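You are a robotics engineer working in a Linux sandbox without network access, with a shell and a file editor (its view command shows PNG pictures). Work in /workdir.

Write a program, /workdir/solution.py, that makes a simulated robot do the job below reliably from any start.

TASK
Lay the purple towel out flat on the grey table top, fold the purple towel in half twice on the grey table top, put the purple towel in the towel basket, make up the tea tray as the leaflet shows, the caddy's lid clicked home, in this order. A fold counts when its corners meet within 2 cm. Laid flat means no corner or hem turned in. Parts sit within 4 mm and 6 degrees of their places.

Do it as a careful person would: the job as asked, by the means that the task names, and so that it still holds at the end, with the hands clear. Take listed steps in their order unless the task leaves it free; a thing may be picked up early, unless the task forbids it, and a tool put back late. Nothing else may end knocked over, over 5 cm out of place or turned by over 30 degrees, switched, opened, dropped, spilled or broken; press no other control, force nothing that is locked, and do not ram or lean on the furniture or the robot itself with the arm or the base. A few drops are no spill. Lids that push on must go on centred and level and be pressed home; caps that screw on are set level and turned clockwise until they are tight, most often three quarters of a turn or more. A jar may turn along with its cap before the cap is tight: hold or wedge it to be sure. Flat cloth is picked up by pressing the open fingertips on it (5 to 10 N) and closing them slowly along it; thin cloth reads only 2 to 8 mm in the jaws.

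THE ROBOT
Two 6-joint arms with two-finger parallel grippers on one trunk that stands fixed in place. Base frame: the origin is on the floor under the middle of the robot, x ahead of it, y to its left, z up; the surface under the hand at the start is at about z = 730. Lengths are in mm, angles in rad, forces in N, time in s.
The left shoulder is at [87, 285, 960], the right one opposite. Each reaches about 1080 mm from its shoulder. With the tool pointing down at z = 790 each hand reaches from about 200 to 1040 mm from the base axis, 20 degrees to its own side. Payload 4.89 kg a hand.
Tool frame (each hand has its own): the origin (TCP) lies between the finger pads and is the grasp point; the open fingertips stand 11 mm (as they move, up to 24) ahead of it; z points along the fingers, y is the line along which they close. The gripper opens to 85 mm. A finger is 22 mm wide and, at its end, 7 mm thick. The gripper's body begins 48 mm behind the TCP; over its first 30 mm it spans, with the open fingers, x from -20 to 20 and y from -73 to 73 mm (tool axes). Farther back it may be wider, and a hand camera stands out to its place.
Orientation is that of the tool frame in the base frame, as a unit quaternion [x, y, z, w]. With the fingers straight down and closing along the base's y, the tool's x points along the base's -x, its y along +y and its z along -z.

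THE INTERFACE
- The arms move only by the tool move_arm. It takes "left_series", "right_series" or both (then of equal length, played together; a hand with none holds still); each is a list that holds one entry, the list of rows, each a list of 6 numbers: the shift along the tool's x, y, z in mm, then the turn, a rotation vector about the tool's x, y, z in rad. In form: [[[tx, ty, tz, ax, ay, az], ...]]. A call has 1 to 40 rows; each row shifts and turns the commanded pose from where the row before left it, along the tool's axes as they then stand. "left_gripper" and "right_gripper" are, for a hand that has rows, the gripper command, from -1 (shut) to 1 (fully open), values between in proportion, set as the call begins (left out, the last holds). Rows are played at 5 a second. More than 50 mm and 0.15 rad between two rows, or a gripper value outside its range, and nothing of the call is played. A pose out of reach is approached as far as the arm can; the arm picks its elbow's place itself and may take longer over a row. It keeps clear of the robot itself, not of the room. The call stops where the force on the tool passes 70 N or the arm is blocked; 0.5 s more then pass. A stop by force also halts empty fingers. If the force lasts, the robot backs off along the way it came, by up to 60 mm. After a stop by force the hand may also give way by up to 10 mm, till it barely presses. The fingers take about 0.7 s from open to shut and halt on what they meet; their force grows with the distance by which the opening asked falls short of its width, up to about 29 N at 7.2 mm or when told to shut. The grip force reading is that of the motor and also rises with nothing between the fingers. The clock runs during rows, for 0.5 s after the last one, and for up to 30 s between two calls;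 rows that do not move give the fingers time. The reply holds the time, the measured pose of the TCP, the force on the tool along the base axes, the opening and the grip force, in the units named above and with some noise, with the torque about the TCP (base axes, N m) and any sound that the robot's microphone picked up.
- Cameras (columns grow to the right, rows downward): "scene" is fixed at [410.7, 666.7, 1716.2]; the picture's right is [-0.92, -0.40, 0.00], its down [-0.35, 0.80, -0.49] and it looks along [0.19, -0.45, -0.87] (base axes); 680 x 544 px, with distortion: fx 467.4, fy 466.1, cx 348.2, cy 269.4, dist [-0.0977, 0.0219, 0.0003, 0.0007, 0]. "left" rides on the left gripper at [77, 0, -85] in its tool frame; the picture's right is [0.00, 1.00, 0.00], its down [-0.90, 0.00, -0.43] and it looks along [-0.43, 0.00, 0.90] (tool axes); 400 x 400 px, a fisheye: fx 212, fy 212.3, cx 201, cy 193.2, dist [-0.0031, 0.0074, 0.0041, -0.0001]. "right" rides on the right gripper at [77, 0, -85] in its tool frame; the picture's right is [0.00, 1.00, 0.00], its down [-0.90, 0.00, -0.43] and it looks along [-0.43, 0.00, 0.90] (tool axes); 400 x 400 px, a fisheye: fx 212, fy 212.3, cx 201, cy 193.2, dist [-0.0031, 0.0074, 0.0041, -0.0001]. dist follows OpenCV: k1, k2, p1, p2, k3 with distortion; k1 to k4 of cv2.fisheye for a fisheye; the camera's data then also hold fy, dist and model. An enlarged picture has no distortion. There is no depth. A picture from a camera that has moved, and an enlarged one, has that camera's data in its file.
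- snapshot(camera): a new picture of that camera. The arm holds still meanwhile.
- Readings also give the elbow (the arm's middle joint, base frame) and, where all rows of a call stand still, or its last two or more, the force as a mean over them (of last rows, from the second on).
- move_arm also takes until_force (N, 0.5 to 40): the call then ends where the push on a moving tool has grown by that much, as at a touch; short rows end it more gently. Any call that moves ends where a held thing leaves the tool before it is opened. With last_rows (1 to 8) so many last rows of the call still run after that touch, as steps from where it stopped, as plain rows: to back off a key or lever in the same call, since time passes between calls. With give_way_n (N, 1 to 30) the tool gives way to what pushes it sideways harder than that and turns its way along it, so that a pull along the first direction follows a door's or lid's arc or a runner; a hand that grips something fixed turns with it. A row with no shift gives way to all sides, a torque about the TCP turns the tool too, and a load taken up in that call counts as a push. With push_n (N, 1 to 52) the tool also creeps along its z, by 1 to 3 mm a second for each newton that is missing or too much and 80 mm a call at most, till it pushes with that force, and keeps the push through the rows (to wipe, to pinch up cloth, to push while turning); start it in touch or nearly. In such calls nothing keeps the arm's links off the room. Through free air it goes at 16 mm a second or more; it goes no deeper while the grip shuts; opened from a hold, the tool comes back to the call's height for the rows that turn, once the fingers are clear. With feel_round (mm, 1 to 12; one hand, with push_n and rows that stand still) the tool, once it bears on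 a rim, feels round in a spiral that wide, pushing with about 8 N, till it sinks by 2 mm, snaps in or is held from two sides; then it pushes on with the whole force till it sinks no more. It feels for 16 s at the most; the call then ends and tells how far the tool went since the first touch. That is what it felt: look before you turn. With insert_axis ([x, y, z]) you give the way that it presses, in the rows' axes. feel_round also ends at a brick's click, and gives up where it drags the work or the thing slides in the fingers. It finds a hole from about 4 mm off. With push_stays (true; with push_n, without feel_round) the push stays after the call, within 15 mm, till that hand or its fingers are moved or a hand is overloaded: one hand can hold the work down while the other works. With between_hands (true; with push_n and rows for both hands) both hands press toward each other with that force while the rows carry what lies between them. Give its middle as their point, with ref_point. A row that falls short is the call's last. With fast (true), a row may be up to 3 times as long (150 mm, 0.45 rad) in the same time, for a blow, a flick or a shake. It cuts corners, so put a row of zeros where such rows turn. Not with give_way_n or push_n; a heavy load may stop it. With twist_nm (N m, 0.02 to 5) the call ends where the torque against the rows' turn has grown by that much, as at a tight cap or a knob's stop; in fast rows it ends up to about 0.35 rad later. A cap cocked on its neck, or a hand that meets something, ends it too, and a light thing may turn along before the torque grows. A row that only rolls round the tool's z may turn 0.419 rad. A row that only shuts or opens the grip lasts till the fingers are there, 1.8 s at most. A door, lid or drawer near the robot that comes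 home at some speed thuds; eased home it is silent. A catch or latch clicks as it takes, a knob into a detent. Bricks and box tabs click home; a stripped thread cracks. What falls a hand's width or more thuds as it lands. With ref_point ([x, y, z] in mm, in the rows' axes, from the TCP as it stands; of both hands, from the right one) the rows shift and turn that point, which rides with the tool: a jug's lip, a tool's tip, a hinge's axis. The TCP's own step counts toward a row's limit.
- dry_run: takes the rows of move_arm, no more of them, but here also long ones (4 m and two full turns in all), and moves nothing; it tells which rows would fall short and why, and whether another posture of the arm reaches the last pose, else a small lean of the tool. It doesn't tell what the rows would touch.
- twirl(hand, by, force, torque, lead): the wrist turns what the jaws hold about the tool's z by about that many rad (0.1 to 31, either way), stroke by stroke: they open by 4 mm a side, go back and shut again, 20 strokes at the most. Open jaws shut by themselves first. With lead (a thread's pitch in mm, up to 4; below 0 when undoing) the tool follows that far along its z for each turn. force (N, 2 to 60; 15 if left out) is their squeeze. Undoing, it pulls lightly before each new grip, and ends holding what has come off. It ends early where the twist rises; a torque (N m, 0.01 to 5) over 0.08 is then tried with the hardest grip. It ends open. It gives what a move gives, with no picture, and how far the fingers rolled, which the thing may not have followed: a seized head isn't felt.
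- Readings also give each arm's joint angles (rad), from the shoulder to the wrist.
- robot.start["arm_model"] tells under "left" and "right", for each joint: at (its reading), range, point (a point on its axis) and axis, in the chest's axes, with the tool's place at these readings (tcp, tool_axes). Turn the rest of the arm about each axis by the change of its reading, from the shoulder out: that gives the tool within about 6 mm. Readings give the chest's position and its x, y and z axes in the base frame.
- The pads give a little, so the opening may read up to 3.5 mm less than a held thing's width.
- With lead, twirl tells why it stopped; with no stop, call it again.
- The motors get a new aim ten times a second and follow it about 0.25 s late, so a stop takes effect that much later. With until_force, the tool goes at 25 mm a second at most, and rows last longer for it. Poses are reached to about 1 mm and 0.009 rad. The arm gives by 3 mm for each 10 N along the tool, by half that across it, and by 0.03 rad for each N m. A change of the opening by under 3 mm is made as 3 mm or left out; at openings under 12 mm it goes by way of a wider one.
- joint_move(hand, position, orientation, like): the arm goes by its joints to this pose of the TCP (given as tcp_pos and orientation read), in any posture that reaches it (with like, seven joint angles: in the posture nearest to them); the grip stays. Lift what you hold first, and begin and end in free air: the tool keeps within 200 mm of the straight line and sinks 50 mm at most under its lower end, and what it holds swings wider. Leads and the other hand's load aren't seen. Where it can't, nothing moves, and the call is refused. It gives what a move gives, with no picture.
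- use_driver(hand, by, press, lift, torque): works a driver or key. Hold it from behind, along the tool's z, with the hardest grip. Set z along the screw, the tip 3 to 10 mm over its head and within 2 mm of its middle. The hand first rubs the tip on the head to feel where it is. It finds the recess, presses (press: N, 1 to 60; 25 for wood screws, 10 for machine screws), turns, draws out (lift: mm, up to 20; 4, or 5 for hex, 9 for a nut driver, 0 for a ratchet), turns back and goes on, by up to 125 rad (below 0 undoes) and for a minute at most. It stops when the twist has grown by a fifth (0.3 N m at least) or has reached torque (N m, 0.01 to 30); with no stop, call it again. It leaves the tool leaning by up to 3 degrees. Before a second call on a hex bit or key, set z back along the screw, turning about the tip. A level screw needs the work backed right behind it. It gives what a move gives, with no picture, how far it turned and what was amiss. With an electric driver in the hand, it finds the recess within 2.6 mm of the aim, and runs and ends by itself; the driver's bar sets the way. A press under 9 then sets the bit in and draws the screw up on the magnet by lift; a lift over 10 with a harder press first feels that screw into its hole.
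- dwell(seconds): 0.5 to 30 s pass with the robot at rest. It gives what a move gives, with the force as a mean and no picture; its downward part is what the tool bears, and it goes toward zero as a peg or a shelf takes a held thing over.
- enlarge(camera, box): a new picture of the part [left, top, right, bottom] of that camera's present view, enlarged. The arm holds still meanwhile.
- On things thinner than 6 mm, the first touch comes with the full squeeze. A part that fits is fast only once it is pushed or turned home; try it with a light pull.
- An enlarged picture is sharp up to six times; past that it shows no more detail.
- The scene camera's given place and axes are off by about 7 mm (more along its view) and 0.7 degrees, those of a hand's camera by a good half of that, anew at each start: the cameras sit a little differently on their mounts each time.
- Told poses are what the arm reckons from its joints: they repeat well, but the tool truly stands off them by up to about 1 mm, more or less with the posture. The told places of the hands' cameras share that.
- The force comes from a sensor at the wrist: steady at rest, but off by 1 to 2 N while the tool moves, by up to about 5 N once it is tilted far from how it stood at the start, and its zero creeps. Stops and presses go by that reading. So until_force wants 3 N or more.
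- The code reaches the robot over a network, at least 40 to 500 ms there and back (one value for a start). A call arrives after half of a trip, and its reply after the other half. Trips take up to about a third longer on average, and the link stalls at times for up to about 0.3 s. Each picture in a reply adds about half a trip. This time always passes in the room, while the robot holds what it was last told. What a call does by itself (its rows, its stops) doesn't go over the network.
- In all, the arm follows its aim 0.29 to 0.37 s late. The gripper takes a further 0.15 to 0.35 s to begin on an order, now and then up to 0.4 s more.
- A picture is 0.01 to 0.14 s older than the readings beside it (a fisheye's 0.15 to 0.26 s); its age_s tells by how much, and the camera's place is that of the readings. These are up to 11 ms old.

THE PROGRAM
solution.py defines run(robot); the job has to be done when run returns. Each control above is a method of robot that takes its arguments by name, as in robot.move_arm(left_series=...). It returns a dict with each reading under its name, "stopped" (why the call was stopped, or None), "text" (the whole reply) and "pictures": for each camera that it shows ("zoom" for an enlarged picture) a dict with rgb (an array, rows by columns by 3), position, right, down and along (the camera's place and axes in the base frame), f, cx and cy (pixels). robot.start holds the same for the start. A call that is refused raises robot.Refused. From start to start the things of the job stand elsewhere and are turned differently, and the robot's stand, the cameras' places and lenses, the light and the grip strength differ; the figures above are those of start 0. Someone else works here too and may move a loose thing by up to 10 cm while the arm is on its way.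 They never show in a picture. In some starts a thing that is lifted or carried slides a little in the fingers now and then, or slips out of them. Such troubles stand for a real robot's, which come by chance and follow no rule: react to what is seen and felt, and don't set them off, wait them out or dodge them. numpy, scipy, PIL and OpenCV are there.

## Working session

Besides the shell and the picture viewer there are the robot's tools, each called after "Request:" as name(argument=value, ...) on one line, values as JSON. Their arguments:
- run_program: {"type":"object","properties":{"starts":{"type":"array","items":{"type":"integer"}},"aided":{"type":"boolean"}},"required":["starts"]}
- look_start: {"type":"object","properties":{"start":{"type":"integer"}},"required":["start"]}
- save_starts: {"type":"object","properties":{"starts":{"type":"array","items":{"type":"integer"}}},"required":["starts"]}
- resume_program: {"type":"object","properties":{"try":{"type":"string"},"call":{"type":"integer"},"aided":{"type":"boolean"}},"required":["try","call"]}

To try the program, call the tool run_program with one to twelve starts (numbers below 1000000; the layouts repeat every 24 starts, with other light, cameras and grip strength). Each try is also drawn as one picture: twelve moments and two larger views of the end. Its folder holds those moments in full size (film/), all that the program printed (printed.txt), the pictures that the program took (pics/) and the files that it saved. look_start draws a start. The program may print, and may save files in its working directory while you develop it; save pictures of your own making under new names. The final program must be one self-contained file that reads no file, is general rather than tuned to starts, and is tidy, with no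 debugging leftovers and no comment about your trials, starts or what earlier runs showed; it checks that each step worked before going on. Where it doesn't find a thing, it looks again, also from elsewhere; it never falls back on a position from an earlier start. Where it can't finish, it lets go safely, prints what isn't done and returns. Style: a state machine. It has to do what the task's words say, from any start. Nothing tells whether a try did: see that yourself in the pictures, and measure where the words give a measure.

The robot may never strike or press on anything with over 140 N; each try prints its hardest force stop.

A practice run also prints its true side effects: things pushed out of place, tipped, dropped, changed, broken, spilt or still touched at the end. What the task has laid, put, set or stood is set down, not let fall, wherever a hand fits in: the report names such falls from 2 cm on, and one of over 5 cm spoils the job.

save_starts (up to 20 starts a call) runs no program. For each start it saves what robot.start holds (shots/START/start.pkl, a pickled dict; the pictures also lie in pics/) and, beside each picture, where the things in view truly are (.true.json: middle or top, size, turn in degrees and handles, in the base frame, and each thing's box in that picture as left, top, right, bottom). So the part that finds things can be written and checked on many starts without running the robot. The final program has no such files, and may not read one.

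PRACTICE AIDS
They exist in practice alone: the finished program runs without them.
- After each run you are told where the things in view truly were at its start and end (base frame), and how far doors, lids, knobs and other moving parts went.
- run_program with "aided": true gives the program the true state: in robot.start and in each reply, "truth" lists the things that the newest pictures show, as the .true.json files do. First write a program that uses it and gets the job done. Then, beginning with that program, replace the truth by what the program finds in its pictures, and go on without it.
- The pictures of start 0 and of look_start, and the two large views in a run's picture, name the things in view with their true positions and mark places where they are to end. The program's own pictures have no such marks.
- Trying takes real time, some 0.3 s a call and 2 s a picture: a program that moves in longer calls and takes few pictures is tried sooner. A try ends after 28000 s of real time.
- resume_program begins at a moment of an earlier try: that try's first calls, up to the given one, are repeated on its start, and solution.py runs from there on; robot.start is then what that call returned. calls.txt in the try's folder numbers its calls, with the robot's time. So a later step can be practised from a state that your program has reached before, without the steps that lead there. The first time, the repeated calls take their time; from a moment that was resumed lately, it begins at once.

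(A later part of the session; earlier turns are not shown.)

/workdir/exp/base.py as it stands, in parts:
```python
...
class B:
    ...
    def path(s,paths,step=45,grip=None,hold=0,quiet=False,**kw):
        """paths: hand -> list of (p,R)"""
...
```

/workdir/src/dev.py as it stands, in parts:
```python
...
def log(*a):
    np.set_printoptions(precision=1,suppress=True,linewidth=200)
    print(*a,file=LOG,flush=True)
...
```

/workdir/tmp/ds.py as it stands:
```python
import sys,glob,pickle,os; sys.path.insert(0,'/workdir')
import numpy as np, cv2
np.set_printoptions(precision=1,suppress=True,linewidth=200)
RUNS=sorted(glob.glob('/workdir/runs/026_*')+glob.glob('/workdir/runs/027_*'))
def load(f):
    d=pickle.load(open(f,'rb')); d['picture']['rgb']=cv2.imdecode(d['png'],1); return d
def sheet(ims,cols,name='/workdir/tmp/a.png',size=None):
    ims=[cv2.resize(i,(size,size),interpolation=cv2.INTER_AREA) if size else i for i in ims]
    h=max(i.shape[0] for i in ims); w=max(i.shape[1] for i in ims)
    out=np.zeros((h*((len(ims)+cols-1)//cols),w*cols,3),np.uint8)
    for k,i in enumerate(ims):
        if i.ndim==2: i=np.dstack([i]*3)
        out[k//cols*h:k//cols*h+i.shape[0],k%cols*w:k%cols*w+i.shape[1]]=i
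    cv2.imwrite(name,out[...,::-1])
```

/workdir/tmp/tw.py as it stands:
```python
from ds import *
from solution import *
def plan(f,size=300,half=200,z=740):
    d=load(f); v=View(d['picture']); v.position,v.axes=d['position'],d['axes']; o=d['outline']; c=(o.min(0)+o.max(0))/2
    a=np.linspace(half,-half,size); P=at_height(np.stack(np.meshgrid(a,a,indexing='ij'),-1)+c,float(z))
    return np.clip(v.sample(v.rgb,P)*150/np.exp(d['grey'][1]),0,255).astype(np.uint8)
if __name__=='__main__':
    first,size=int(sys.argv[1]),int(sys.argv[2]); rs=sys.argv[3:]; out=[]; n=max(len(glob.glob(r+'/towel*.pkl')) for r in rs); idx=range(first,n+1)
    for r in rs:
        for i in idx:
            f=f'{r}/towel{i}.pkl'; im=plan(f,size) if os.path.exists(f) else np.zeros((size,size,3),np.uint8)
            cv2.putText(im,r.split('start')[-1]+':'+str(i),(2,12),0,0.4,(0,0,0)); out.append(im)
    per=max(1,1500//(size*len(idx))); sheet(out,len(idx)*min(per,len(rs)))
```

Request:
run_program(starts=[876,900,924,948,972,996,1020,1044,1068,1092,1116,1140], aided=true)

```text
start 876: the program ran to its end; ended at 309 s after 124 calls; force stops 0; side effects: none; picture: runs/033_start876/film.png
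truly, at the start (base frame, mm): purple towel middle [625.0, 20.0, 750.0], its own corners [[524.0, 44.0, 734.0], [593.0, -53.0, 733.0], [632.0, -109.0, 737.0], [709.0, 156.0, 739.0]], 34% lying open; grey table top top [858.0, -30.0, 730.0], turned -90.0 degrees; chaki basket top [779.0, -388.0, 734.0], turned -93.0 degrees; lacquer tea tray middle [600.0, 270.0, 740.0], turned -94.0 degrees; clay teapot middle [902.0, 382.0, 762.0], turned -170.0 degrees; tea strainer middle [782.0, 182.0, 749.0], turned 176.0 degrees; clay teapot lid middle [903.0, 159.0, 744.0], turned -88.0 degrees; copper caddy middle [553.0, -242.0, 762.0], turned -40.0 degrees; inner caddy lid middle [604.0, -373.0, 739.0], turned -38.0 degrees; celadon cup middle [856.0, 14.0, 758.0], turned 114.0 degrees; celadon cup middle [901.0, -127.0, 758.0], turned 179.0 degrees; wrapped sweet middle [758.0, -218.0, 738.0], turned -4.0 degrees; outer caddy lid middle [585.0, -529.0, 745.0], turned 78.0 degrees; towel basket middle [779.0, -388.0, 744.0], turned -93.0 degrees
truly, at the end (base frame, mm): purple towel middle [625.0, 20.0, 750.0], its own corners [[524.0, 44.0, 734.0], [593.0, -53.0, 733.0], [632.0, -109.0, 737.0], [709.0, 156.0, 739.0]], 34% lying open; grey table top top [858.0, -30.0, 730.0], turned -90.0 degrees; chaki basket top [779.0, -388.0, 734.0], turned -93.0 degrees; lacquer tea tray middle [600.0, 270.0, 740.0], turned -94.0 degrees; clay teapot middle [902.0, 382.0, 762.0], turned -170.0 degrees; tea strainer middle [782.0, 182.0, 749.0], turned 176.0 degrees; clay teapot lid middle [903.0, 159.0, 744.0], turned -88.0 degrees; copper caddy middle [553.0, -242.0, 762.0], turned -40.0 degrees; inner caddy lid middle [604.0, -373.0, 739.0], turned -38.0 degrees; celadon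 cup middle [787.0, 300.0, 758.0], turned 125.0 degrees; celadon cup middle [927.0, -39.0, 758.0], turned -180.0 degrees; wrapped sweet middle [758.0, -218.0, 738.0], turned -4.0 degrees; outer caddy lid middle [585.0, -529.0, 745.0], turned 78.0 degrees; towel basket middle [779.0, -388.0, 744.0], turned -93.0 degrees

start 900: the program ran to its end; ended at 307 s after 123 calls; force stops 0; side effects: none; picture: runs/033_start900/film.png
truly, at the start (base frame, mm): purple towel middle [625.0, 20.0, 750.0], its own corners [[524.0, 44.0, 734.0], [593.0, -53.0, 733.0], [632.0, -109.0, 737.0], [709.0, 156.0, 739.0]], 34% lying open; grey table top top [858.0, -30.0, 730.0], turned -90.0 degrees; chaki basket top [779.0, -388.0, 734.0], turned -93.0 degrees; lacquer tea tray middle [600.0, 270.0, 740.0], turned -94.0 degrees; clay teapot middle [902.0, 382.0, 762.0], turned -170.0 degrees; tea strainer middle [782.0, 182.0, 749.0], turned 176.0 degrees; clay teapot lid middle [903.0, 159.0, 744.0], turned -88.0 degrees; copper caddy middle [553.0, -242.0, 762.0], turned -40.0 degrees; inner caddy lid middle [604.0, -373.0, 739.0], turned -38.0 degrees; celadon cup middle [856.0, 14.0, 758.0], turned 114.0 degrees; celadon cup middle [901.0, -127.0, 758.0], turned 179.0 degrees; wrapped sweet middle [758.0, -218.0, 738.0], turned -4.0 degrees; outer caddy lid middle [585.0, -529.0, 745.0], turned 78.0 degrees; towel basket middle [779.0, -388.0, 744.0], turned -93.0 degrees
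truly, at the end (base frame, mm): purple towel middle [625.0, 20.0, 750.0], its own corners [[524.0, 44.0, 734.0], [593.0, -53.0, 733.0], [632.0, -109.0, 737.0], [709.0, 156.0, 739.0]], 34% lying open; grey table top top [858.0, -30.0, 730.0], turned -90.0 degrees; chaki basket top [779.0, -388.0, 734.0], turned -93.0 degrees; lacquer tea tray middle [600.0, 270.0, 740.0], turned -94.0 degrees; clay teapot middle [902.0, 382.0, 762.0], turned -170.0 degrees; tea strainer middle [782.0, 182.0, 749.0], turned 176.0 degrees; clay teapot lid middle [903.0, 159.0, 744.0], turned -88.0 degrees; copper caddy middle [553.0, -242.0, 762.0], turned -40.0 degrees; inner caddy lid middle [604.0, -373.0, 739.0], turned -38.0 degrees; celadon cup middle [778.0, 293.0, 758.0], turned 125.0 degrees; celadon cup middle [918.0, -27.0, 758.0], turned 179.0 degrees; wrapped sweet middle [758.0, -218.0, 738.0], turned -4.0 degrees; outer caddy lid middle [585.0, -529.0, 745.0], turned 78.0 degrees; towel basket middle [779.0, -388.0, 744.0], turned -93.0 degrees

start 924: the program ran to its end; ended at 439 s after 192 calls; force stops 0; side effects: none; picture: runs/033_start924/film.png
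truly, at the start (base frame, mm): purple towel middle [625.0, 20.0, 750.0], its own corners [[524.0, 44.0, 734.0], [593.0, -53.0, 733.0], [632.0, -109.0, 737.0], [709.0, 156.0, 739.0]], 34% lying open; grey table top top [858.0, -30.0, 730.0], turned -90.0 degrees; chaki basket top [779.0, -388.0, 734.0], turned -93.0 degrees; lacquer tea tray middle [600.0, 270.0, 740.0], turned -94.0 degrees; clay teapot middle [902.0, 382.0, 762.0], turned -170.0 degrees; tea strainer middle [782.0, 182.0, 749.0], turned 176.0 degrees; clay teapot lid middle [903.0, 159.0, 744.0], turned -88.0 degrees; copper caddy middle [553.0, -242.0, 762.0], turned -40.0 degrees; inner caddy lid middle [604.0, -373.0, 739.0], turned -38.0 degrees; celadon cup middle [856.0, 14.0, 758.0], turned 114.0 degrees; celadon cup middle [901.0, -127.0, 758.0], turned 179.0 degrees; wrapped sweet middle [758.0, -218.0, 738.0], turned -4.0 degrees; outer caddy lid middle [585.0, -529.0, 745.0], turned 78.0 degrees; towel basket middle [779.0, -388.0, 744.0], turned -93.0 degrees
truly, at the end (base frame, mm): purple towel middle [795.0, -374.0, 750.0], its own corners [[870.0, -444.0, 737.0], [873.0, -432.0, 765.0], [867.0, -453.0, 751.0], [867.0, -448.0, 745.0]], 24% lying open; grey table top top [858.0, -30.0, 730.0], turned -90.0 degrees; chaki basket top [779.0, -388.0, 734.0], turned -93.0 degrees; lacquer tea tray middle [600.0, 270.0, 740.0], turned -94.0 degrees; clay teapot middle [902.0, 382.0, 762.0], turned -170.0 degrees; tea strainer middle [782.0, 182.0, 749.0], turned 176.0 degrees; clay teapot lid middle [903.0, 159.0, 744.0], turned -88.0 degrees; copper caddy middle [547.0, 477.0, 762.0], turned 30.0 degrees; inner caddy lid middle [604.0, -373.0, 739.0], turned -38.0 degrees; celadon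 cup middle [785.0, 298.0, 758.0], turned 125.0 degrees; celadon cup middle [926.0, -43.0, 758.0], turned 179.0 degrees; wrapped sweet middle [766.0, 457.0, 738.0], turned -4.0 degrees; outer caddy lid middle [585.0, -529.0, 745.0], turned 78.0 degrees; towel basket middle [779.0, -388.0, 744.0], turned -93.0 degrees

start 948: the program ran to its end; ended at 309 s after 126 calls; force stops 0; side effects: none; picture: runs/033_start948/film.png
truly, at the start (base frame, mm): purple towel middle [625.0, 20.0, 750.0], its own corners [[524.0, 44.0, 734.0], [593.0, -53.0, 733.0], [632.0, -109.0, 737.0], [709.0, 156.0, 739.0]], 34% lying open; grey table top top [858.0, -30.0, 730.0], turned -90.0 degrees; chaki basket top [779.0, -388.0, 734.0], turned -93.0 degrees; lacquer tea tray middle [600.0, 270.0, 740.0], turned -94.0 degrees; clay teapot middle [902.0, 382.0, 762.0], turned -170.0 degrees; tea strainer middle [782.0, 182.0, 749.0], turned 176.0 degrees; clay teapot lid middle [903.0, 159.0, 744.0], turned -88.0 degrees; copper caddy middle [553.0, -242.0, 762.0], turned -40.0 degrees; inner caddy lid middle [604.0, -373.0, 739.0], turned -38.0 degrees; celadon cup middle [856.0, 14.0, 758.0], turned 114.0 degrees; celadon cup middle [901.0, -127.0, 758.0], turned 179.0 degrees; wrapped sweet middle [758.0, -218.0, 738.0], turned -4.0 degrees; outer caddy lid middle [585.0, -529.0, 745.0], turned 78.0 degrees; towel basket middle [779.0, -388.0, 744.0], turned -93.0 degrees
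truly, at the end (base frame, mm): purple towel middle [625.0, 20.0, 750.0], its own corners [[524.0, 44.0, 734.0], [593.0, -53.0, 733.0], [632.0, -109.0, 737.0], [709.0, 156.0, 739.0]], 34% lying open; grey table top top [858.0, -30.0, 730.0], turned -90.0 degrees; chaki basket top [779.0, -388.0, 734.0], turned -93.0 degrees; lacquer tea tray middle [600.0, 270.0, 740.0], turned -94.0 degrees; clay teapot middle [902.0, 382.0, 762.0], turned -170.0 degrees; tea strainer middle [782.0, 182.0, 749.0], turned 176.0 degrees; clay teapot lid middle [903.0, 159.0, 744.0], turned -88.0 degrees; copper caddy middle [553.0, -242.0, 762.0], turned -40.0 degrees; inner caddy lid middle [604.0, -373.0, 739.0], turned -38.0 degrees; celadon cup middle [785.0, 298.0, 758.0], turned 124.0 degrees; celadon cup middle [924.0, -3.0, 758.0], turned -168.0 degrees; wrapped sweet middle [758.0, -218.0, 738.0], turned -4.0 degrees; outer caddy lid middle [585.0, -529.0, 745.0], turned 78.0 degrees; towel basket middle [779.0, -388.0, 744.0], turned -93.0 degrees

start 972: the program ran to its end; ended at 550 s after 220 calls; force stops 0; side effects: none; picture: runs/033_start972/film.png
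truly, at the start (base frame, mm): purple towel middle [625.0, 20.0, 750.0], its own corners [[524.0, 44.0, 734.0], [593.0, -53.0, 733.0], [632.0, -109.0, 737.0], [709.0, 156.0, 739.0]], 34% lying open; grey table top top [858.0, -30.0, 730.0], turned -90.0 degrees; chaki basket top [779.0, -388.0, 734.0], turned -93.0 degrees; lacquer tea tray middle [600.0, 270.0, 740.0], turned -94.0 degrees; clay teapot middle [902.0, 382.0, 762.0], turned -170.0 degrees; tea strainer middle [782.0, 182.0, 749.0], turned 176.0 degrees; clay teapot lid middle [903.0, 159.0, 744.0], turned -88.0 degrees; copper caddy middle [553.0, -242.0, 762.0], turned -40.0 degrees; inner caddy lid middle [604.0, -373.0, 739.0], turned -38.0 degrees; celadon cup middle [856.0, 14.0, 758.0], turned 114.0 degrees; celadon cup middle [901.0, -127.0, 758.0], turned 179.0 degrees; wrapped sweet middle [758.0, -218.0, 738.0], turned -4.0 degrees; outer caddy lid middle [585.0, -529.0, 745.0], turned 78.0 degrees; towel basket middle [779.0, -388.0, 744.0], turned -93.0 degrees
truly, at the end (base frame, mm): purple towel middle [802.0, -355.0, 750.0], its own corners [[866.0, -293.0, 761.0], [867.0, -308.0, 778.0], [876.0, -292.0, 780.0], [870.0, -290.0, 774.0]], 24% lying open; grey table top top [858.0, -30.0, 730.0], turned -90.0 degrees; chaki basket top [779.0, -388.0, 734.0], turned -93.0 degrees; lacquer tea tray middle [600.0, 270.0, 740.0], turned -94.0 degrees; clay teapot middle [902.0, 382.0, 762.0], turned -170.0 degrees; tea strainer middle [782.0, 182.0, 749.0], turned 176.0 degrees; clay teapot lid middle [903.0, 159.0, 744.0], turned -88.0 degrees; copper caddy middle [551.0, 480.0, 762.0], turned 30.0 degrees; inner caddy lid middle [604.0, -373.0, 739.0], turned -38.0 degrees; celadon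 cup middle [789.0, 300.0, 758.0], turned 125.0 degrees; celadon cup middle [930.0, -40.0, 758.0], turned 179.0 degrees; wrapped sweet middle [770.0, 440.0, 738.0], turned -5.0 degrees; outer caddy lid middle [585.0, -529.0, 745.0], turned 78.0 degrees; towel basket middle [779.0, -388.0, 744.0], turned -93.0 degrees

start 996: the program ran to its end; ended at 498 s after 218 calls; force stops 0; side effects: none; picture: runs/033_start996/film.png
truly, at the start (base frame, mm): purple towel middle [625.0, 20.0, 750.0], its own corners [[524.0, 44.0, 734.0], [593.0, -53.0, 733.0], [632.0, -109.0, 737.0], [709.0, 156.0, 739.0]], 34% lying open; grey table top top [858.0, -30.0, 730.0], turned -90.0 degrees; chaki basket top [779.0, -388.0, 734.0], turned -93.0 degrees; lacquer tea tray middle [600.0, 270.0, 740.0], turned -94.0 degrees; clay teapot middle [902.0, 382.0, 762.0], turned -170.0 degrees; tea strainer middle [782.0, 182.0, 749.0], turned 176.0 degrees; clay teapot lid middle [903.0, 159.0, 744.0], turned -88.0 degrees; copper caddy middle [553.0, -242.0, 762.0], turned -40.0 degrees; inner caddy lid middle [604.0, -373.0, 739.0], turned -38.0 degrees; celadon cup middle [856.0, 14.0, 758.0], turned 114.0 degrees; celadon cup middle [901.0, -127.0, 758.0], turned 179.0 degrees; wrapped sweet middle [758.0, -218.0, 738.0], turned -4.0 degrees; outer caddy lid middle [585.0, -529.0, 745.0], turned 78.0 degrees; towel basket middle [779.0, -388.0, 744.0], turned -93.0 degrees
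truly, at the end (base frame, mm): purple towel middle [835.0, -395.0, 758.0], its own corners [[856.0, -344.0, 737.0], [773.0, -329.0, 746.0], [788.0, -312.0, 743.0], [798.0, -322.0, 737.0]], 20% lying open; grey table top top [858.0, -30.0, 730.0], turned -90.0 degrees; chaki basket top [779.0, -388.0, 734.0], turned -93.0 degrees; lacquer tea tray middle [600.0, 270.0, 740.0], turned -94.0 degrees; clay teapot middle [902.0, 382.0, 762.0], turned -170.0 degrees; tea strainer middle [782.0, 182.0, 749.0], turned 176.0 degrees; clay teapot lid middle [903.0, 159.0, 744.0], turned -88.0 degrees; copper caddy middle [548.0, 480.0, 762.0], turned 30.0 degrees; inner caddy lid middle [604.0, -373.0, 739.0], turned -38.0 degrees; celadon cup middle [788.0, 298.0, 758.0], turned 124.0 degrees; celadon cup middle [927.0, -42.0, 758.0], turned 179.0 degrees; wrapped sweet middle [768.0, 439.0, 738.0], turned -4.0 degrees; outer caddy lid middle [585.0, -529.0, 745.0], turned 78.0 degrees; towel basket middle [779.0, -388.0, 744.0], turned -93.0 degrees

start 1020: the program ran to its end; ended at 413 s after 192 calls; force stops 0; side effects: none; picture: runs/033_start1020/film.png
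truly, at the start (base frame, mm): purple towel middle [625.0, 20.0, 750.0], its own corners [[524.0, 44.0, 734.0], [593.0, -53.0, 733.0], [632.0, -109.0, 737.0], [709.0, 156.0, 739.0]], 34% lying open; grey table top top [858.0, -30.0, 730.0], turned -90.0 degrees; chaki basket top [779.0, -388.0, 734.0], turned -93.0 degrees; lacquer tea tray middle [600.0, 270.0, 740.0], turned -94.0 degrees; clay teapot middle [902.0, 382.0, 762.0], turned -170.0 degrees; tea strainer middle [782.0, 182.0, 749.0], turned 176.0 degrees; clay teapot lid middle [903.0, 159.0, 744.0], turned -88.0 degrees; copper caddy middle [553.0, -242.0, 762.0], turned -40.0 degrees; inner caddy lid middle [604.0, -373.0, 739.0], turned -38.0 degrees; celadon cup middle [856.0, 14.0, 758.0], turned 114.0 degrees; celadon cup middle [901.0, -127.0, 758.0], turned 179.0 degrees; wrapped sweet middle [758.0, -218.0, 738.0], turned -4.0 degrees; outer caddy lid middle [585.0, -529.0, 745.0], turned 78.0 degrees
truly, at the end (base frame, mm): purple towel middle [830.0, -379.0, 757.0], its own corners [[801.0, -459.0, 737.0], [771.0, -456.0, 753.0], [776.0, -455.0, 738.0], [793.0, -438.0, 739.0]], 20% lying open; grey table top top [858.0, -30.0, 730.0], turned -90.0 degrees; chaki basket top [779.0, -388.0, 734.0], turned -93.0 degrees; lacquer tea tray middle [600.0, 270.0, 740.0], turned -94.0 degrees; clay teapot middle [902.0, 382.0, 762.0], turned -170.0 degrees; tea strainer middle [782.0, 182.0, 749.0], turned 176.0 degrees; clay teapot lid middle [903.0, 159.0, 744.0], turned -88.0 degrees; copper caddy middle [549.0, 480.0, 762.0], turned 30.0 degrees; inner caddy lid middle [604.0, -373.0, 739.0], turned -38.0 degrees; celadon cup middle [789.0, 299.0, 758.0], turned 125.0 degrees; celadon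 cup middle [928.0, -40.0, 758.0], turned 179.0 degrees; wrapped sweet middle [769.0, 439.0, 738.0], turned -5.0 degrees; outer caddy lid middle [585.0, -529.0, 745.0], turned 78.0 degrees; towel basket middle [779.0, -388.0, 744.0], turned -93.0 degrees

start 1044: the program ran to its end; ended at 438 s after 188 calls; force stops 0; side effects: none; picture: runs/033_start1044/film.png
truly, at the start (base frame, mm): purple towel middle [625.0, 20.0, 750.0], its own corners [[524.0, 44.0, 734.0], [593.0, -53.0, 733.0], [632.0, -109.0, 737.0], [709.0, 156.0, 739.0]], 34% lying open; grey table top top [858.0, -30.0, 730.0], turned -90.0 degrees; chaki basket top [779.0, -388.0, 734.0], turned -93.0 degrees; lacquer tea tray middle [600.0, 270.0, 740.0], turned -94.0 degrees; clay teapot middle [902.0, 382.0, 762.0], turned -170.0 degrees; tea strainer middle [782.0, 182.0, 749.0], turned 176.0 degrees; clay teapot lid middle [903.0, 159.0, 744.0], turned -88.0 degrees; copper caddy middle [553.0, -242.0, 762.0], turned -40.0 degrees; inner caddy lid middle [604.0, -373.0, 739.0], turned -38.0 degrees; celadon cup middle [856.0, 14.0, 758.0], turned 114.0 degrees; celadon cup middle [901.0, -127.0, 758.0], turned 179.0 degrees; wrapped sweet middle [758.0, -218.0, 738.0], turned -4.0 degrees; outer caddy lid middle [585.0, -529.0, 745.0], turned 78.0 degrees; towel basket middle [779.0, -388.0, 744.0], turned -93.0 degrees
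truly, at the end (base frame, mm): purple towel middle [814.0, -383.0, 752.0], its own corners [[775.0, -436.0, 737.0], [753.0, -466.0, 763.0], [731.0, -459.0, 745.0], [737.0, -446.0, 744.0]], 24% lying open; grey table top top [858.0, -30.0, 730.0], turned -90.0 degrees; chaki basket top [779.0, -388.0, 734.0], turned -93.0 degrees; lacquer tea tray middle [600.0, 270.0, 740.0], turned -94.0 degrees; clay teapot middle [902.0, 382.0, 762.0], turned -170.0 degrees; tea strainer middle [782.0, 182.0, 749.0], turned 176.0 degrees; clay teapot lid middle [903.0, 159.0, 744.0], turned -88.0 degrees; copper caddy middle [551.0, 480.0, 762.0], turned 30.0 degrees; inner caddy lid middle [604.0, -373.0, 739.0], turned -38.0 degrees; celadon cup middle [769.0, 299.0, 758.0], turned 125.0 degrees; celadon cup middle [929.0, -42.0, 758.0], turned 180.0 degrees; wrapped sweet middle [770.0, 439.0, 738.0], turned -5.0 degrees; outer caddy lid middle [585.0, -529.0, 745.0], turned 78.0 degrees; towel basket middle [779.0, -388.0, 744.0], turned -93.0 degrees

start 1068: the program ran to its end; ended at 454 s after 188 calls; force stops 0; side effects: none; picture: runs/033_start1068/film.png
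truly, at the start (base frame, mm): purple towel middle [625.0, 20.0, 750.0], its own corners [[524.0, 44.0, 734.0], [593.0, -53.0, 733.0], [632.0, -109.0, 737.0], [709.0, 156.0, 739.0]], 34% lying open; grey table top top [858.0, -30.0, 730.0], turned -90.0 degrees; chaki basket top [779.0, -388.0, 734.0], turned -93.0 degrees; lacquer tea tray middle [600.0, 270.0, 740.0], turned -94.0 degrees; clay teapot middle [902.0, 382.0, 762.0], turned -170.0 degrees; tea strainer middle [782.0, 182.0, 749.0], turned 176.0 degrees; clay teapot lid middle [903.0, 159.0, 744.0], turned -88.0 degrees; copper caddy middle [553.0, -242.0, 762.0], turned -40.0 degrees; inner caddy lid middle [604.0, -373.0, 739.0], turned -38.0 degrees; celadon cup middle [856.0, 14.0, 758.0], turned 114.0 degrees; celadon cup middle [901.0, -127.0, 758.0], turned 179.0 degrees; wrapped sweet middle [758.0, -218.0, 738.0], turned -4.0 degrees; outer caddy lid middle [585.0, -529.0, 745.0], turned 78.0 degrees; towel basket middle [779.0, -388.0, 744.0], turned -93.0 degrees
truly, at the end (base frame, mm): purple towel middle [831.0, -373.0, 756.0], its own corners [[887.0, -445.0, 766.0], [894.0, -421.0, 791.0], [893.0, -459.0, 778.0], [898.0, -442.0, 768.0]], 23% lying open; grey table top top [858.0, -30.0, 730.0], turned -90.0 degrees; chaki basket top [779.0, -388.0, 734.0], turned -93.0 degrees; lacquer tea tray middle [600.0, 270.0, 740.0], turned -94.0 degrees; clay teapot middle [902.0, 382.0, 762.0], turned -170.0 degrees; tea strainer middle [782.0, 182.0, 749.0], turned 176.0 degrees; clay teapot lid middle [903.0, 159.0, 744.0], turned -88.0 degrees; copper caddy middle [547.0, 482.0, 762.0], turned 30.0 degrees; inner caddy lid middle [604.0, -373.0, 739.0], turned -38.0 degrees; celadon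 cup middle [787.0, 300.0, 758.0], turned 124.0 degrees; celadon cup middle [926.0, -39.0, 758.0], turned 179.0 degrees; wrapped sweet middle [767.0, 441.0, 738.0], turned -5.0 degrees; outer caddy lid middle [585.0, -529.0, 745.0], turned 78.0 degrees; towel basket middle [779.0, -388.0, 744.0], turned -93.0 degrees

start 1092: the program ran to its end; ended at 437 s after 195 calls; force stops 0; side effects: chaki cloth is still touched; picture: runs/033_start1092/film.png
truly, at the start (base frame, mm): purple towel middle [625.0, 20.0, 750.0], its own corners [[524.0, 44.0, 734.0], [593.0, -53.0, 733.0], [632.0, -109.0, 737.0], [709.0, 156.0, 739.0]], 34% lying open; grey table top top [858.0, -30.0, 730.0], turned -90.0 degrees; chaki basket top [779.0, -388.0, 734.0], turned -93.0 degrees; lacquer tea tray middle [600.0, 270.0, 740.0], turned -94.0 degrees; clay teapot middle [902.0, 382.0, 762.0], turned -170.0 degrees; tea strainer middle [782.0, 182.0, 749.0], turned 176.0 degrees; clay teapot lid middle [903.0, 159.0, 744.0], turned -88.0 degrees; copper caddy middle [553.0, -242.0, 762.0], turned -40.0 degrees; inner caddy lid middle [604.0, -373.0, 739.0], turned -38.0 degrees; celadon cup middle [856.0, 14.0, 758.0], turned 114.0 degrees; celadon cup middle [901.0, -127.0, 758.0], turned 179.0 degrees; wrapped sweet middle [758.0, -218.0, 738.0], turned -4.0 degrees; outer caddy lid middle [585.0, -529.0, 745.0], turned 78.0 degrees; towel basket middle [779.0, -388.0, 744.0], turned -93.0 degrees
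truly, at the end (base frame, mm): purple towel middle [585.0, 66.0, 821.0], its own corners [[578.0, 110.0, 912.0], [593.0, 34.0, 733.0], [618.0, 107.0, 930.0], [588.0, 101.0, 919.0]], 13% lying open; grey table top top [858.0, -30.0, 730.0], turned -90.0 degrees; chaki basket top [779.0, -388.0, 734.0], turned -93.0 degrees; lacquer tea tray middle [600.0, 270.0, 740.0], turned -94.0 degrees; clay teapot middle [902.0, 382.0, 762.0], turned -170.0 degrees; tea strainer middle [782.0, 182.0, 749.0], turned 176.0 degrees; clay teapot lid middle [903.0, 159.0, 744.0], turned -88.0 degrees; copper caddy middle [546.0, -293.0, 762.0], turned -45.0 degrees; inner caddy lid middle [604.0, -373.0, 739.0], turned -38.0 degrees; celadon cup middle [783.0, 298.0, 758.0], turned 125.0 degrees; celadon cup middle [923.0, -2.0, 758.0], turned 179.0 degrees; wrapped sweet middle [762.0, 458.0, 738.0], turned -6.0 degrees; outer caddy lid middle [585.0, -529.0, 745.0], turned 78.0 degrees

start 1116: the program ran to its end; ended at 433 s after 192 calls; force stops 0; side effects: none; picture: runs/033_start1116/film.png
truly, at the start (base frame, mm): purple towel middle [625.0, 20.0, 750.0], its own corners [[524.0, 44.0, 734.0], [593.0, -53.0, 733.0], [632.0, -109.0, 737.0], [709.0, 156.0, 739.0]], 34% lying open; grey table top top [858.0, -30.0, 730.0], turned -90.0 degrees; chaki basket top [779.0, -388.0, 734.0], turned -93.0 degrees; lacquer tea tray middle [600.0, 270.0, 740.0], turned -94.0 degrees; clay teapot middle [902.0, 382.0, 762.0], turned -170.0 degrees; tea strainer middle [782.0, 182.0, 749.0], turned 176.0 degrees; clay teapot lid middle [903.0, 159.0, 744.0], turned -88.0 degrees; copper caddy middle [553.0, -242.0, 762.0], turned -40.0 degrees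; inner caddy lid middle [604.0, -373.0, 739.0], turned -38.0 degrees; celadon cup middle [856.0, 14.0, 758.0], turned 114.0 degrees; celadon cup middle [901.0, -127.0, 758.0], turned 179.0 degrees; wrapped sweet middle [758.0, -218.0, 738.0], turned -4.0 degrees; outer caddy lid middle [585.0, -529.0, 745.0], turned 78.0 degrees; towel basket middle [779.0, -388.0, 744.0], turned -93.0 degrees
truly, at the end (base frame, mm): purple towel middle [802.0, -363.0, 753.0], its own corners [[898.0, -391.0, 761.0], [890.0, -384.0, 788.0], [902.0, -395.0, 775.0], [899.0, -383.0, 767.0]], 23% lying open; grey table top top [858.0, -30.0, 730.0], turned -90.0 degrees; chaki basket top [779.0, -388.0, 734.0], turned -93.0 degrees; lacquer tea tray middle [600.0, 270.0, 740.0], turned -94.0 degrees; clay teapot middle [902.0, 382.0, 762.0], turned -170.0 degrees; tea strainer middle [782.0, 182.0, 749.0], turned 176.0 degrees; clay teapot lid middle [903.0, 159.0, 744.0], turned -88.0 degrees; copper caddy middle [547.0, 483.0, 762.0], turned 30.0 degrees; inner caddy lid middle [604.0, -373.0, 739.0], turned -38.0 degrees; celadon cup middle [785.0, 302.0, 758.0], turned 134.0 degrees; celadon cup middle [924.0, -39.0, 758.0], turned 179.0 degrees; wrapped sweet middle [765.0, 443.0, 738.0], turned -5.0 degrees; outer caddy lid middle [585.0, -529.0, 745.0], turned 78.0 degrees; towel basket middle [779.0, -388.0, 744.0], turned -93.0 degrees

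start 1140: the program ran to its end; ended at 334 s after 121 calls; force stops 0; side effects: none; picture: runs/033_start1140/film.png
truly, at the start (base frame, mm): purple towel middle [625.0, 20.0, 750.0], its own corners [[524.0, 44.0, 734.0], [593.0, -53.0, 733.0], [632.0, -109.0, 737.0], [709.0, 156.0, 739.0]], 34% lying open; grey table top top [858.0, -30.0, 730.0], turned -90.0 degrees; chaki basket top [779.0, -388.0, 734.0], turned -93.0 degrees; lacquer tea tray middle [600.0, 270.0, 740.0], turned -94.0 degrees; clay teapot middle [902.0, 382.0, 762.0], turned -170.0 degrees; tea strainer middle [782.0, 182.0, 749.0], turned 176.0 degrees; clay teapot lid middle [903.0, 159.0, 744.0], turned -88.0 degrees; copper caddy middle [553.0, -242.0, 762.0], turned -40.0 degrees; inner caddy lid middle [604.0, -373.0, 739.0], turned -38.0 degrees; celadon cup middle [856.0, 14.0, 758.0], turned 114.0 degrees; celadon cup middle [901.0, -127.0, 758.0], turned 179.0 degrees; wrapped sweet middle [758.0, -218.0, 738.0], turned -4.0 degrees; outer caddy lid middle [585.0, -529.0, 745.0], turned 78.0 degrees; towel basket middle [779.0, -388.0, 744.0], turned -93.0 degrees
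truly, at the end (base frame, mm): purple towel middle [625.0, 20.0, 750.0], its own corners [[524.0, 44.0, 734.0], [593.0, -53.0, 733.0], [632.0, -109.0, 737.0], [709.0, 156.0, 739.0]], 34% lying open; grey table top top [858.0, -30.0, 730.0], turned -90.0 degrees; chaki basket top [779.0, -388.0, 734.0], turned -93.0 degrees; lacquer tea tray middle [600.0, 270.0, 740.0], turned -94.0 degrees; clay teapot middle [902.0, 382.0, 762.0], turned -170.0 degrees; tea strainer middle [782.0, 182.0, 749.0], turned 176.0 degrees; clay teapot lid middle [903.0, 159.0, 744.0], turned -88.0 degrees; copper caddy middle [553.0, -242.0, 762.0], turned -40.0 degrees; inner caddy lid middle [604.0, -373.0, 739.0], turned -38.0 degrees; celadon cup middle [789.0, 302.0, 758.0], turned 135.0 degrees; celadon cup middle [928.0, -37.0, 758.0], turned 179.0 degrees; wrapped sweet middle [758.0, -218.0, 738.0], turned -4.0 degrees; outer caddy lid middle [585.0, -529.0, 745.0], turned 78.0 degrees; towel basket middle [779.0, -388.0, 744.0], turned -93.0 degrees
```

```bash
cd /workdir; for d in $(ls -d runs/033_* | sort -t t -k3 -n); do echo "== $d $(grep -h VARIANT $d/log.txt)"; grep -h "TOWEL fold1\|CORNERS\|TROUBLE\|Trouble:\|Error\|^width" $d/log.txt | cut -c1-150; done; python3 tmp/tw.py 5 180 $(ls -d runs/033_* | sort -t t -k3 -n)
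```

```text
== runs/033_start876 VARIANT ('near', 75, 50)
TROUBLE the sweet is turned otherwise than was thought
    log('TROUBLE',e); job.rig.travel({s:with_height(job.rig.pose(s),950) for s in SIDES}); job.surveyor.survey(); job.make_room()
== runs/033_start900 VARIANT ('near', 45, 50)
TROUBLE the sweet is turned otherwise than was thought
    log('TROUBLE',e); job.rig.travel({s:with_height(job.rig.pose(s),950) for s in SIDES}); job.surveyor.survey(); job.make_room()
== runs/033_start924 VARIANT ('near', 60, 0)
TOWEL fold1 [[531, 109, 733], [516, -207, 733], [515, -201, 744], [538, 114, 747]] 0.51 749.0
CORNERS fold2 spread 21 [529, 106, 733] [[-5, -13, 28], [-4, 8, 10], [5, 6, 5]] 0.27 761.0
width 13.2
CORNERS hanging spread 39 [563, 97, 949] [[36, -16, 42], [27, 12, 33], [23, 10, 22]] 0.11 991.0
CORNERS landed spread 37 [871, -424, 745] [[-36, 8, 55], [-18, -17, 42], [-11, -17, 28]] 0.21 800.0
CORNERS FINAL spread 22 [870, -444, 737] [[3, 12, 28], [-3, -9, 14], [-3, -4, 8]] 0.24 770.0
== runs/033_start948 VARIANT ('corner', 0, 50)
TROUBLE stopped in row 1 (right hand): the held thing left the tool; the commanded pose is now the measured one
<run_path>.Trouble: stopped in row 1 (right hand): the held thing left the tool; the commanded pose is now the measured one
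    log('TROUBLE',e); job.rig.travel({s:with_height(job.rig.pose(s),950) for s in SIDES}); job.surveyor.survey(); job.make_room()
== runs/033_start972 VARIANT ('corner', 0, 0)
TROUBLE the sweet is turned otherwise than was thought
TOWEL fold1 [[543, 107, 733], [526, -209, 733], [511, -205, 742], [545, 109, 748]] 0.51 750.0
CORNERS fold2 spread 20 [544, 102, 733] [[7, 2, 28], [-3, 19, 10], [0, 3, 5]] 0.28 762.0
width 7.5
CORNERS hanging spread 13 [574, 62, 997] [[13, 1, 29], [11, 5, 11], [6, 1, 11]] 0.11 1026.0
CORNERS landed spread 16 [831, -311, 752] [[4, -9, 30], [9, -13, 12], [3, -6, 11]] 0.23 782.0
CORNERS FINAL spread 18 [866, -293, 761] [[1, -15, 17], [10, 1, 19], [4, 3, 13]] 0.24 781.0
== runs/033_start996 VARIANT ('far', 75, 50)
TROUBLE the sweet is turned otherwise than was thought
TOWEL fold1 [[538, 107, 733], [524, -210, 733], [512, -204, 736], [541, 111, 750]] 0.51 751.0
CORNERS fold2 spread 22 [536, 103, 733] [[4, -13, 32], [-2, 8, 17], [1, 5, 5]] 0.26 765.0
width 13.9
CORNERS hanging spread 42 [674, 75, 815] [[-35, -23, 3], [-32, 1, 0], [-22, 4, 6]] 0.11 979.0
CORNERS landed spread 82 [862, -346, 736] [[-80, 16, 13], [-68, 31, 7], [-58, 21, 1]] 0.16 808.0
CORNERS FINAL spread 84 [856, -344, 737] [[-83, 15, 9], [-68, 32, 6], [-58, 22, 0]] 0.2 798.0
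== runs/033_start1020 VARIANT ('right', 75, 50)
TOWEL fold1 [[541, 111, 733], [512, -204, 733], [510, -202, 738], [544, 112, 749]] 0.51 750.0
CORNERS fold2 spread 19 [535, 103, 733] [[0, -9, 29], [-3, 10, 16], [2, 2, 6]] 0.26 762.0
width 11.5
CORNERS hanging spread 41 [537, -34, 817] [[4, 41, 12], [6, 22, -2], [16, 13, 2]] 0.1 968.0
CORNERS landed spread 27 [802, -458, 737] [[-27, 4, 23], [-26, 3, 9], [-9, 20, 4]] 0.19 793.0
CORNERS FINAL spread 30 [801, -459, 737] [[-30, 3, 16], [-25, 4, 1], [-8, 21, 2]] 0.2 803.0
== runs/033_start1044 VARIANT ('right', 75, 0)
TOWEL fold1 [[534, 110, 733], [516, -206, 733], [514, -198, 742], [542, 116, 747]] 0.51 748.0
CORNERS fold2 spread 19 [533, 106, 733] [[-4, -7, 27], [-6, 12, 8], [7, 6, 4]] 0.27 762.0
width 11.2
CORNERS hanging spread 57 [535, -17, 805] [[-13, 56, 37], [-14, 39, 9], [2, 31, 5]] 0.09 972.0
CORNERS landed spread 48 [775, -436, 737] [[-21, -30, 27], [-42, -23, 9], [-36, -10, 8]] 0.21 785.0
CORNERS FINAL spread 50 [775, -436, 737] [[-22, -30, 26], [-44, -23, 8], [-38, -10, 7]] 0.24 785.0
== runs/033_start1068 VARIANT ('near', 75, 25)
TOWEL fold1 [[537, 108, 733], [525, -208, 733], [516, -213, 740], [537, 102, 750]] 0.51 751.0
CORNERS fold2 spread 30 [533, 102, 733] [[9, -17, 29], [2, 12, 12], [-3, -5, 8]] 0.27 762.0
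width 11.2
CORNERS hanging spread 66 [567, 89, 956] [[60, -24, 14], [60, 10, 19], [-2, -12, 9]] 0.1 977.0
CORNERS landed spread 48 [866, -437, 759] [[-44, 19, 41], [-35, -26, 28], [0, 4, 7]] 0.18 800.0
CORNERS FINAL spread 38 [887, -445, 766] [[7, 24, 25], [6, -14, 12], [11, 3, 2]] 0.23 791.0
== runs/033_start1092 VARIANT ('near', 30, 50)
TROUBLE the fingers met something on the way to the caddy
TOWEL fold1 [[527, 121, 733], [505, -195, 733], [505, -200, 743], [526, 112, 751]] 0.51 751.0
CORNERS fold2 spread 186 [525, 117, 733] [[106, -151, 27], [4, 5, 15], [-3, -8, 9]] 0.26 775.0
width 9.9
<run_path>.Trouble: the right hand fell short of its goal
== runs/033_start1116 VARIANT ('near', 28, 0)
TOWEL fold1 [[538, 104, 733], [527, -212, 733], [524, -213, 743], [541, 102, 749]] 0.5 750.0
CORNERS fold2 spread 19 [535, 100, 733] [[5, -7, 31], [1, 12, 13], [2, -1, 6]] 0.26 764.0
width 13.9
CORNERS hanging spread 16 [596, 94, 942] [[5, -3, 44], [1, 12, 17], [1, 0, 11]] 0.11 986.0
CORNERS landed spread 25 [840, -412, 751] [[0, 15, 46], [2, -10, 20], [2, 2, 10]] 0.2 797.0
CORNERS FINAL spread 16 [898, -391, 761] [[-8, 7, 27], [4, -4, 14], [1, 8, 6]] 0.23 788.0
== runs/033_start1140 VARIANT ('far', 75, 0)
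TROUBLE the sweet is turned otherwise than was thought
    log('TROUBLE',e); job.rig.travel({s:with_height(job.rig.pose(s),950) for s in SIDES}); job.surveyor.survey(); job.make_room()
```

View /workdir/tmp/a.png

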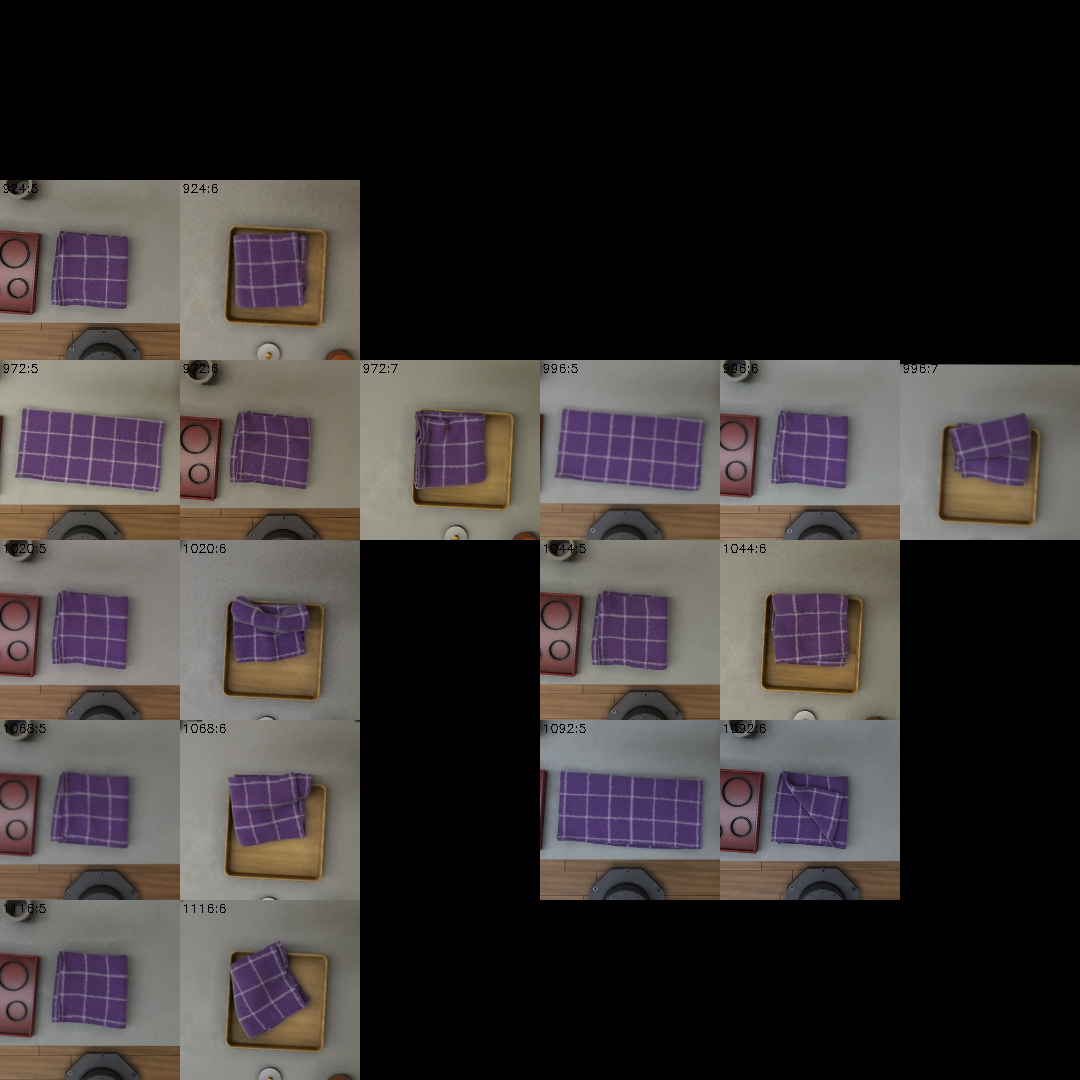

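```bash
cd /workdir; for s in 876 900 948; do grep -h "park\|TROUBLE\|Replan" runs/033_start$s/log.txt | cut -c1-170; done; grep -B6 "^TROUBLE" runs/033_start948/log.txt | cut -c1-200; python3 - <<'EOF'
import sys; sys.path.insert(0,'tmp')
from ds import *
import re
out=[]
for s in (876,900,972,996,1140,924):
    L=open(f'runs/033_start{s}/log.txt').read().split('\n'); i=[k for k,l in enumerate(L) if 'park sweet' in l][0]
    n=[int(re.search(r'#(\d+)',l).group(1)) for l in L[i:] if 'enlarge' in l][0]
    out.append(cv2.imread(f'runs/033_start{s}/pics/{n:03d}_zoom.png')[...,::-1])
sheet(out,6,size=250)
EOF
```

```text
  * park cup [855.1  13.1 730.    0. ] left [855.1  13.1 784.9 345.    0.    0. ] [787. 300. 730.  10.]
  * park cup [ 900.5 -127.   730.     0. ] right [ 901.6 -126.7  787.1   15.    15.     0. ] [927. -40. 730.   0.]
  * park sweet [ 757.1 -218.2  730.   175.4] left [ 757.  -218.2  764.5  355.4   15.     0. ] [767.  440.  730.  175.4]
TROUBLE the sweet is turned otherwise than was thought
  * park sweet [ 757.2 -218.3  730.   177.6] left [ 757.1 -218.3  764.5  357.6   15.     0. ] [767.  440.  730.  177.6]
    self.mover.park(move)
  File "solution.py", line 1202, in park
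    raise Replan(f"the {part.kind} is turned otherwise than was thought")
<run_path>.Replan: the sweet is turned otherwise than was thought
    log('TROUBLE',e); job.rig.travel({s:with_height(job.rig.pose(s),950) for s in SIDES}); job.surveyor.survey(); job.make_room()
    self.mover.park(move)
  File "solution.py", line 1202, in park
    raise Replan(f"the {part.kind} is turned otherwise than was thought")
<run_path>.Replan: the sweet is turned otherwise than was thought
  * park cup [856.   13.2 730.    0. ] left [856.   13.2 784.9 345.    0.    0. ] [779. 293. 730.  10.]
  * park cup [ 901.4 -127.2  730.     0. ] right [ 902.5 -126.9  787.1   15.    15.     0. ] [919. -27. 730.   0.]
  * park sweet [ 758.4 -218.4  730.   175.4] left [ 758.3 -218.4  764.5  355.4   15.     0. ] [779.  433.  730.  175.4]
TROUBLE the sweet is turned otherwise than was thought
  * park sweet [ 758.4 -218.3  730.   175.4] left [ 758.3 -218.3  764.5  355.4   15.     0. ] [779.  433.  730.  175.4]
    self.mover.park(move)
  File "solution.py", line 1202, in park
    raise Replan(f"the {part.kind} is turned otherwise than was thought")
<run_path>.Replan: the sweet is turned otherwise than was thought
    log('TROUBLE',e); job.rig.travel({s:with_height(job.rig.pose(s),950) for s in SIDES}); job.surveyor.survey(); job.make_room()
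    self.mover.park(move)
  File "solution.py", line 1202, in park
    raise Replan(f"the {part.kind} is turned otherwise than was thought")
<run_path>.Replan: the sweet is turned otherwise than was thought
  * park cup [855.9  12.6 730.    0. ] left [855.9  12.6 784.9 345.    0.    0. ] [785. 298. 730.  10.]
  * park cup [ 900.2 -127.9  730.     0. ] right [ 901.2 -127.6  787.1   15.    15.     0. ] [925.  -2. 730.  10.]
TROUBLE stopped in row 1 (right hand): the held thing left the tool; the commanded pose is now the measured one
  * park cup [ 900.1 -125.   730.     0. ] right [ 901.1 -124.7  787.1   15.    15.     0. ] [925.  -2. 730.  10.]
  * park sweet [ 757.2 -218.6  730.   177.6] left [ 757.1 -218.6  764.5  357.6   15.     0. ] [765.  458.  730.  177.6]
    self.mover.park(move)
  File "solution.py", line 1202, in park
    log('TROUBLE',e); job.rig.travel({s:with_height(job.rig.pose(s),950) for s in SIDES}); job.surveyor.survey(); job.make_room()
    self.mover.park(move)
  File "solution.py", line 1202, in park
    raise Replan(f"the {part.kind} is turned otherwise than was thought")
<run_path>.Replan: the sweet is turned otherwise than was thought
   #73 183.9 r [902.3, -126.4, 787.6, 15.2, 15.0, 0.3] F[-0.4, -0.3, -0.1] w77.3 g0.1 j-5 {'until_force': 6}  
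   #74 185.0 r [902.5, -126.6, 786.6, 14.6, 14.9, -0.3] F[-0.5, -0.3, -0.3] w77.3 g0.1 j-4   
   #75 186.2 r [903.2, -126.9, 787.5, 15.2, 15.0, 0.3] F[-0.3, -0.1, -0.4] w77.3 g0.1 j-5   
   #76 188.6 r [903.1, -126.8, 787.7, 15.2, 15.0, 0.3] F[-0.6, 0.1, -0.4] w55.7 g43.6 j-5   
   #77 189.9 r [903.3, -127.0, 811.8, 15.2, 14.9, -0.1] F[-1.0, -0.1, -0.9] w54.5 g1.4 j-5   
   #78 190.7 r [902.5, -127.0, 818.6, 15.2, 15.0, -0.3] F[-1.0, 0.1, -0.7] w0.0 g22.9 j-5  stopped in row 1 (right hand): the held thing left the tool; the commanded pose is now the 
TROUBLE stopped in row 1 (right hand): the held thing left the tool; the commanded pose is now the measured one[ WARN:0@0.005] global loadsave.cpp:275 findDecoder imread_('runs/033_start876/pics/096_zoom.png'): can't open/read file: check file path/integrity
Traceback (most recent call last):
  File "<stdin>", line 8, in <module>
TypeError: 'NoneType' object is not subscriptable
```

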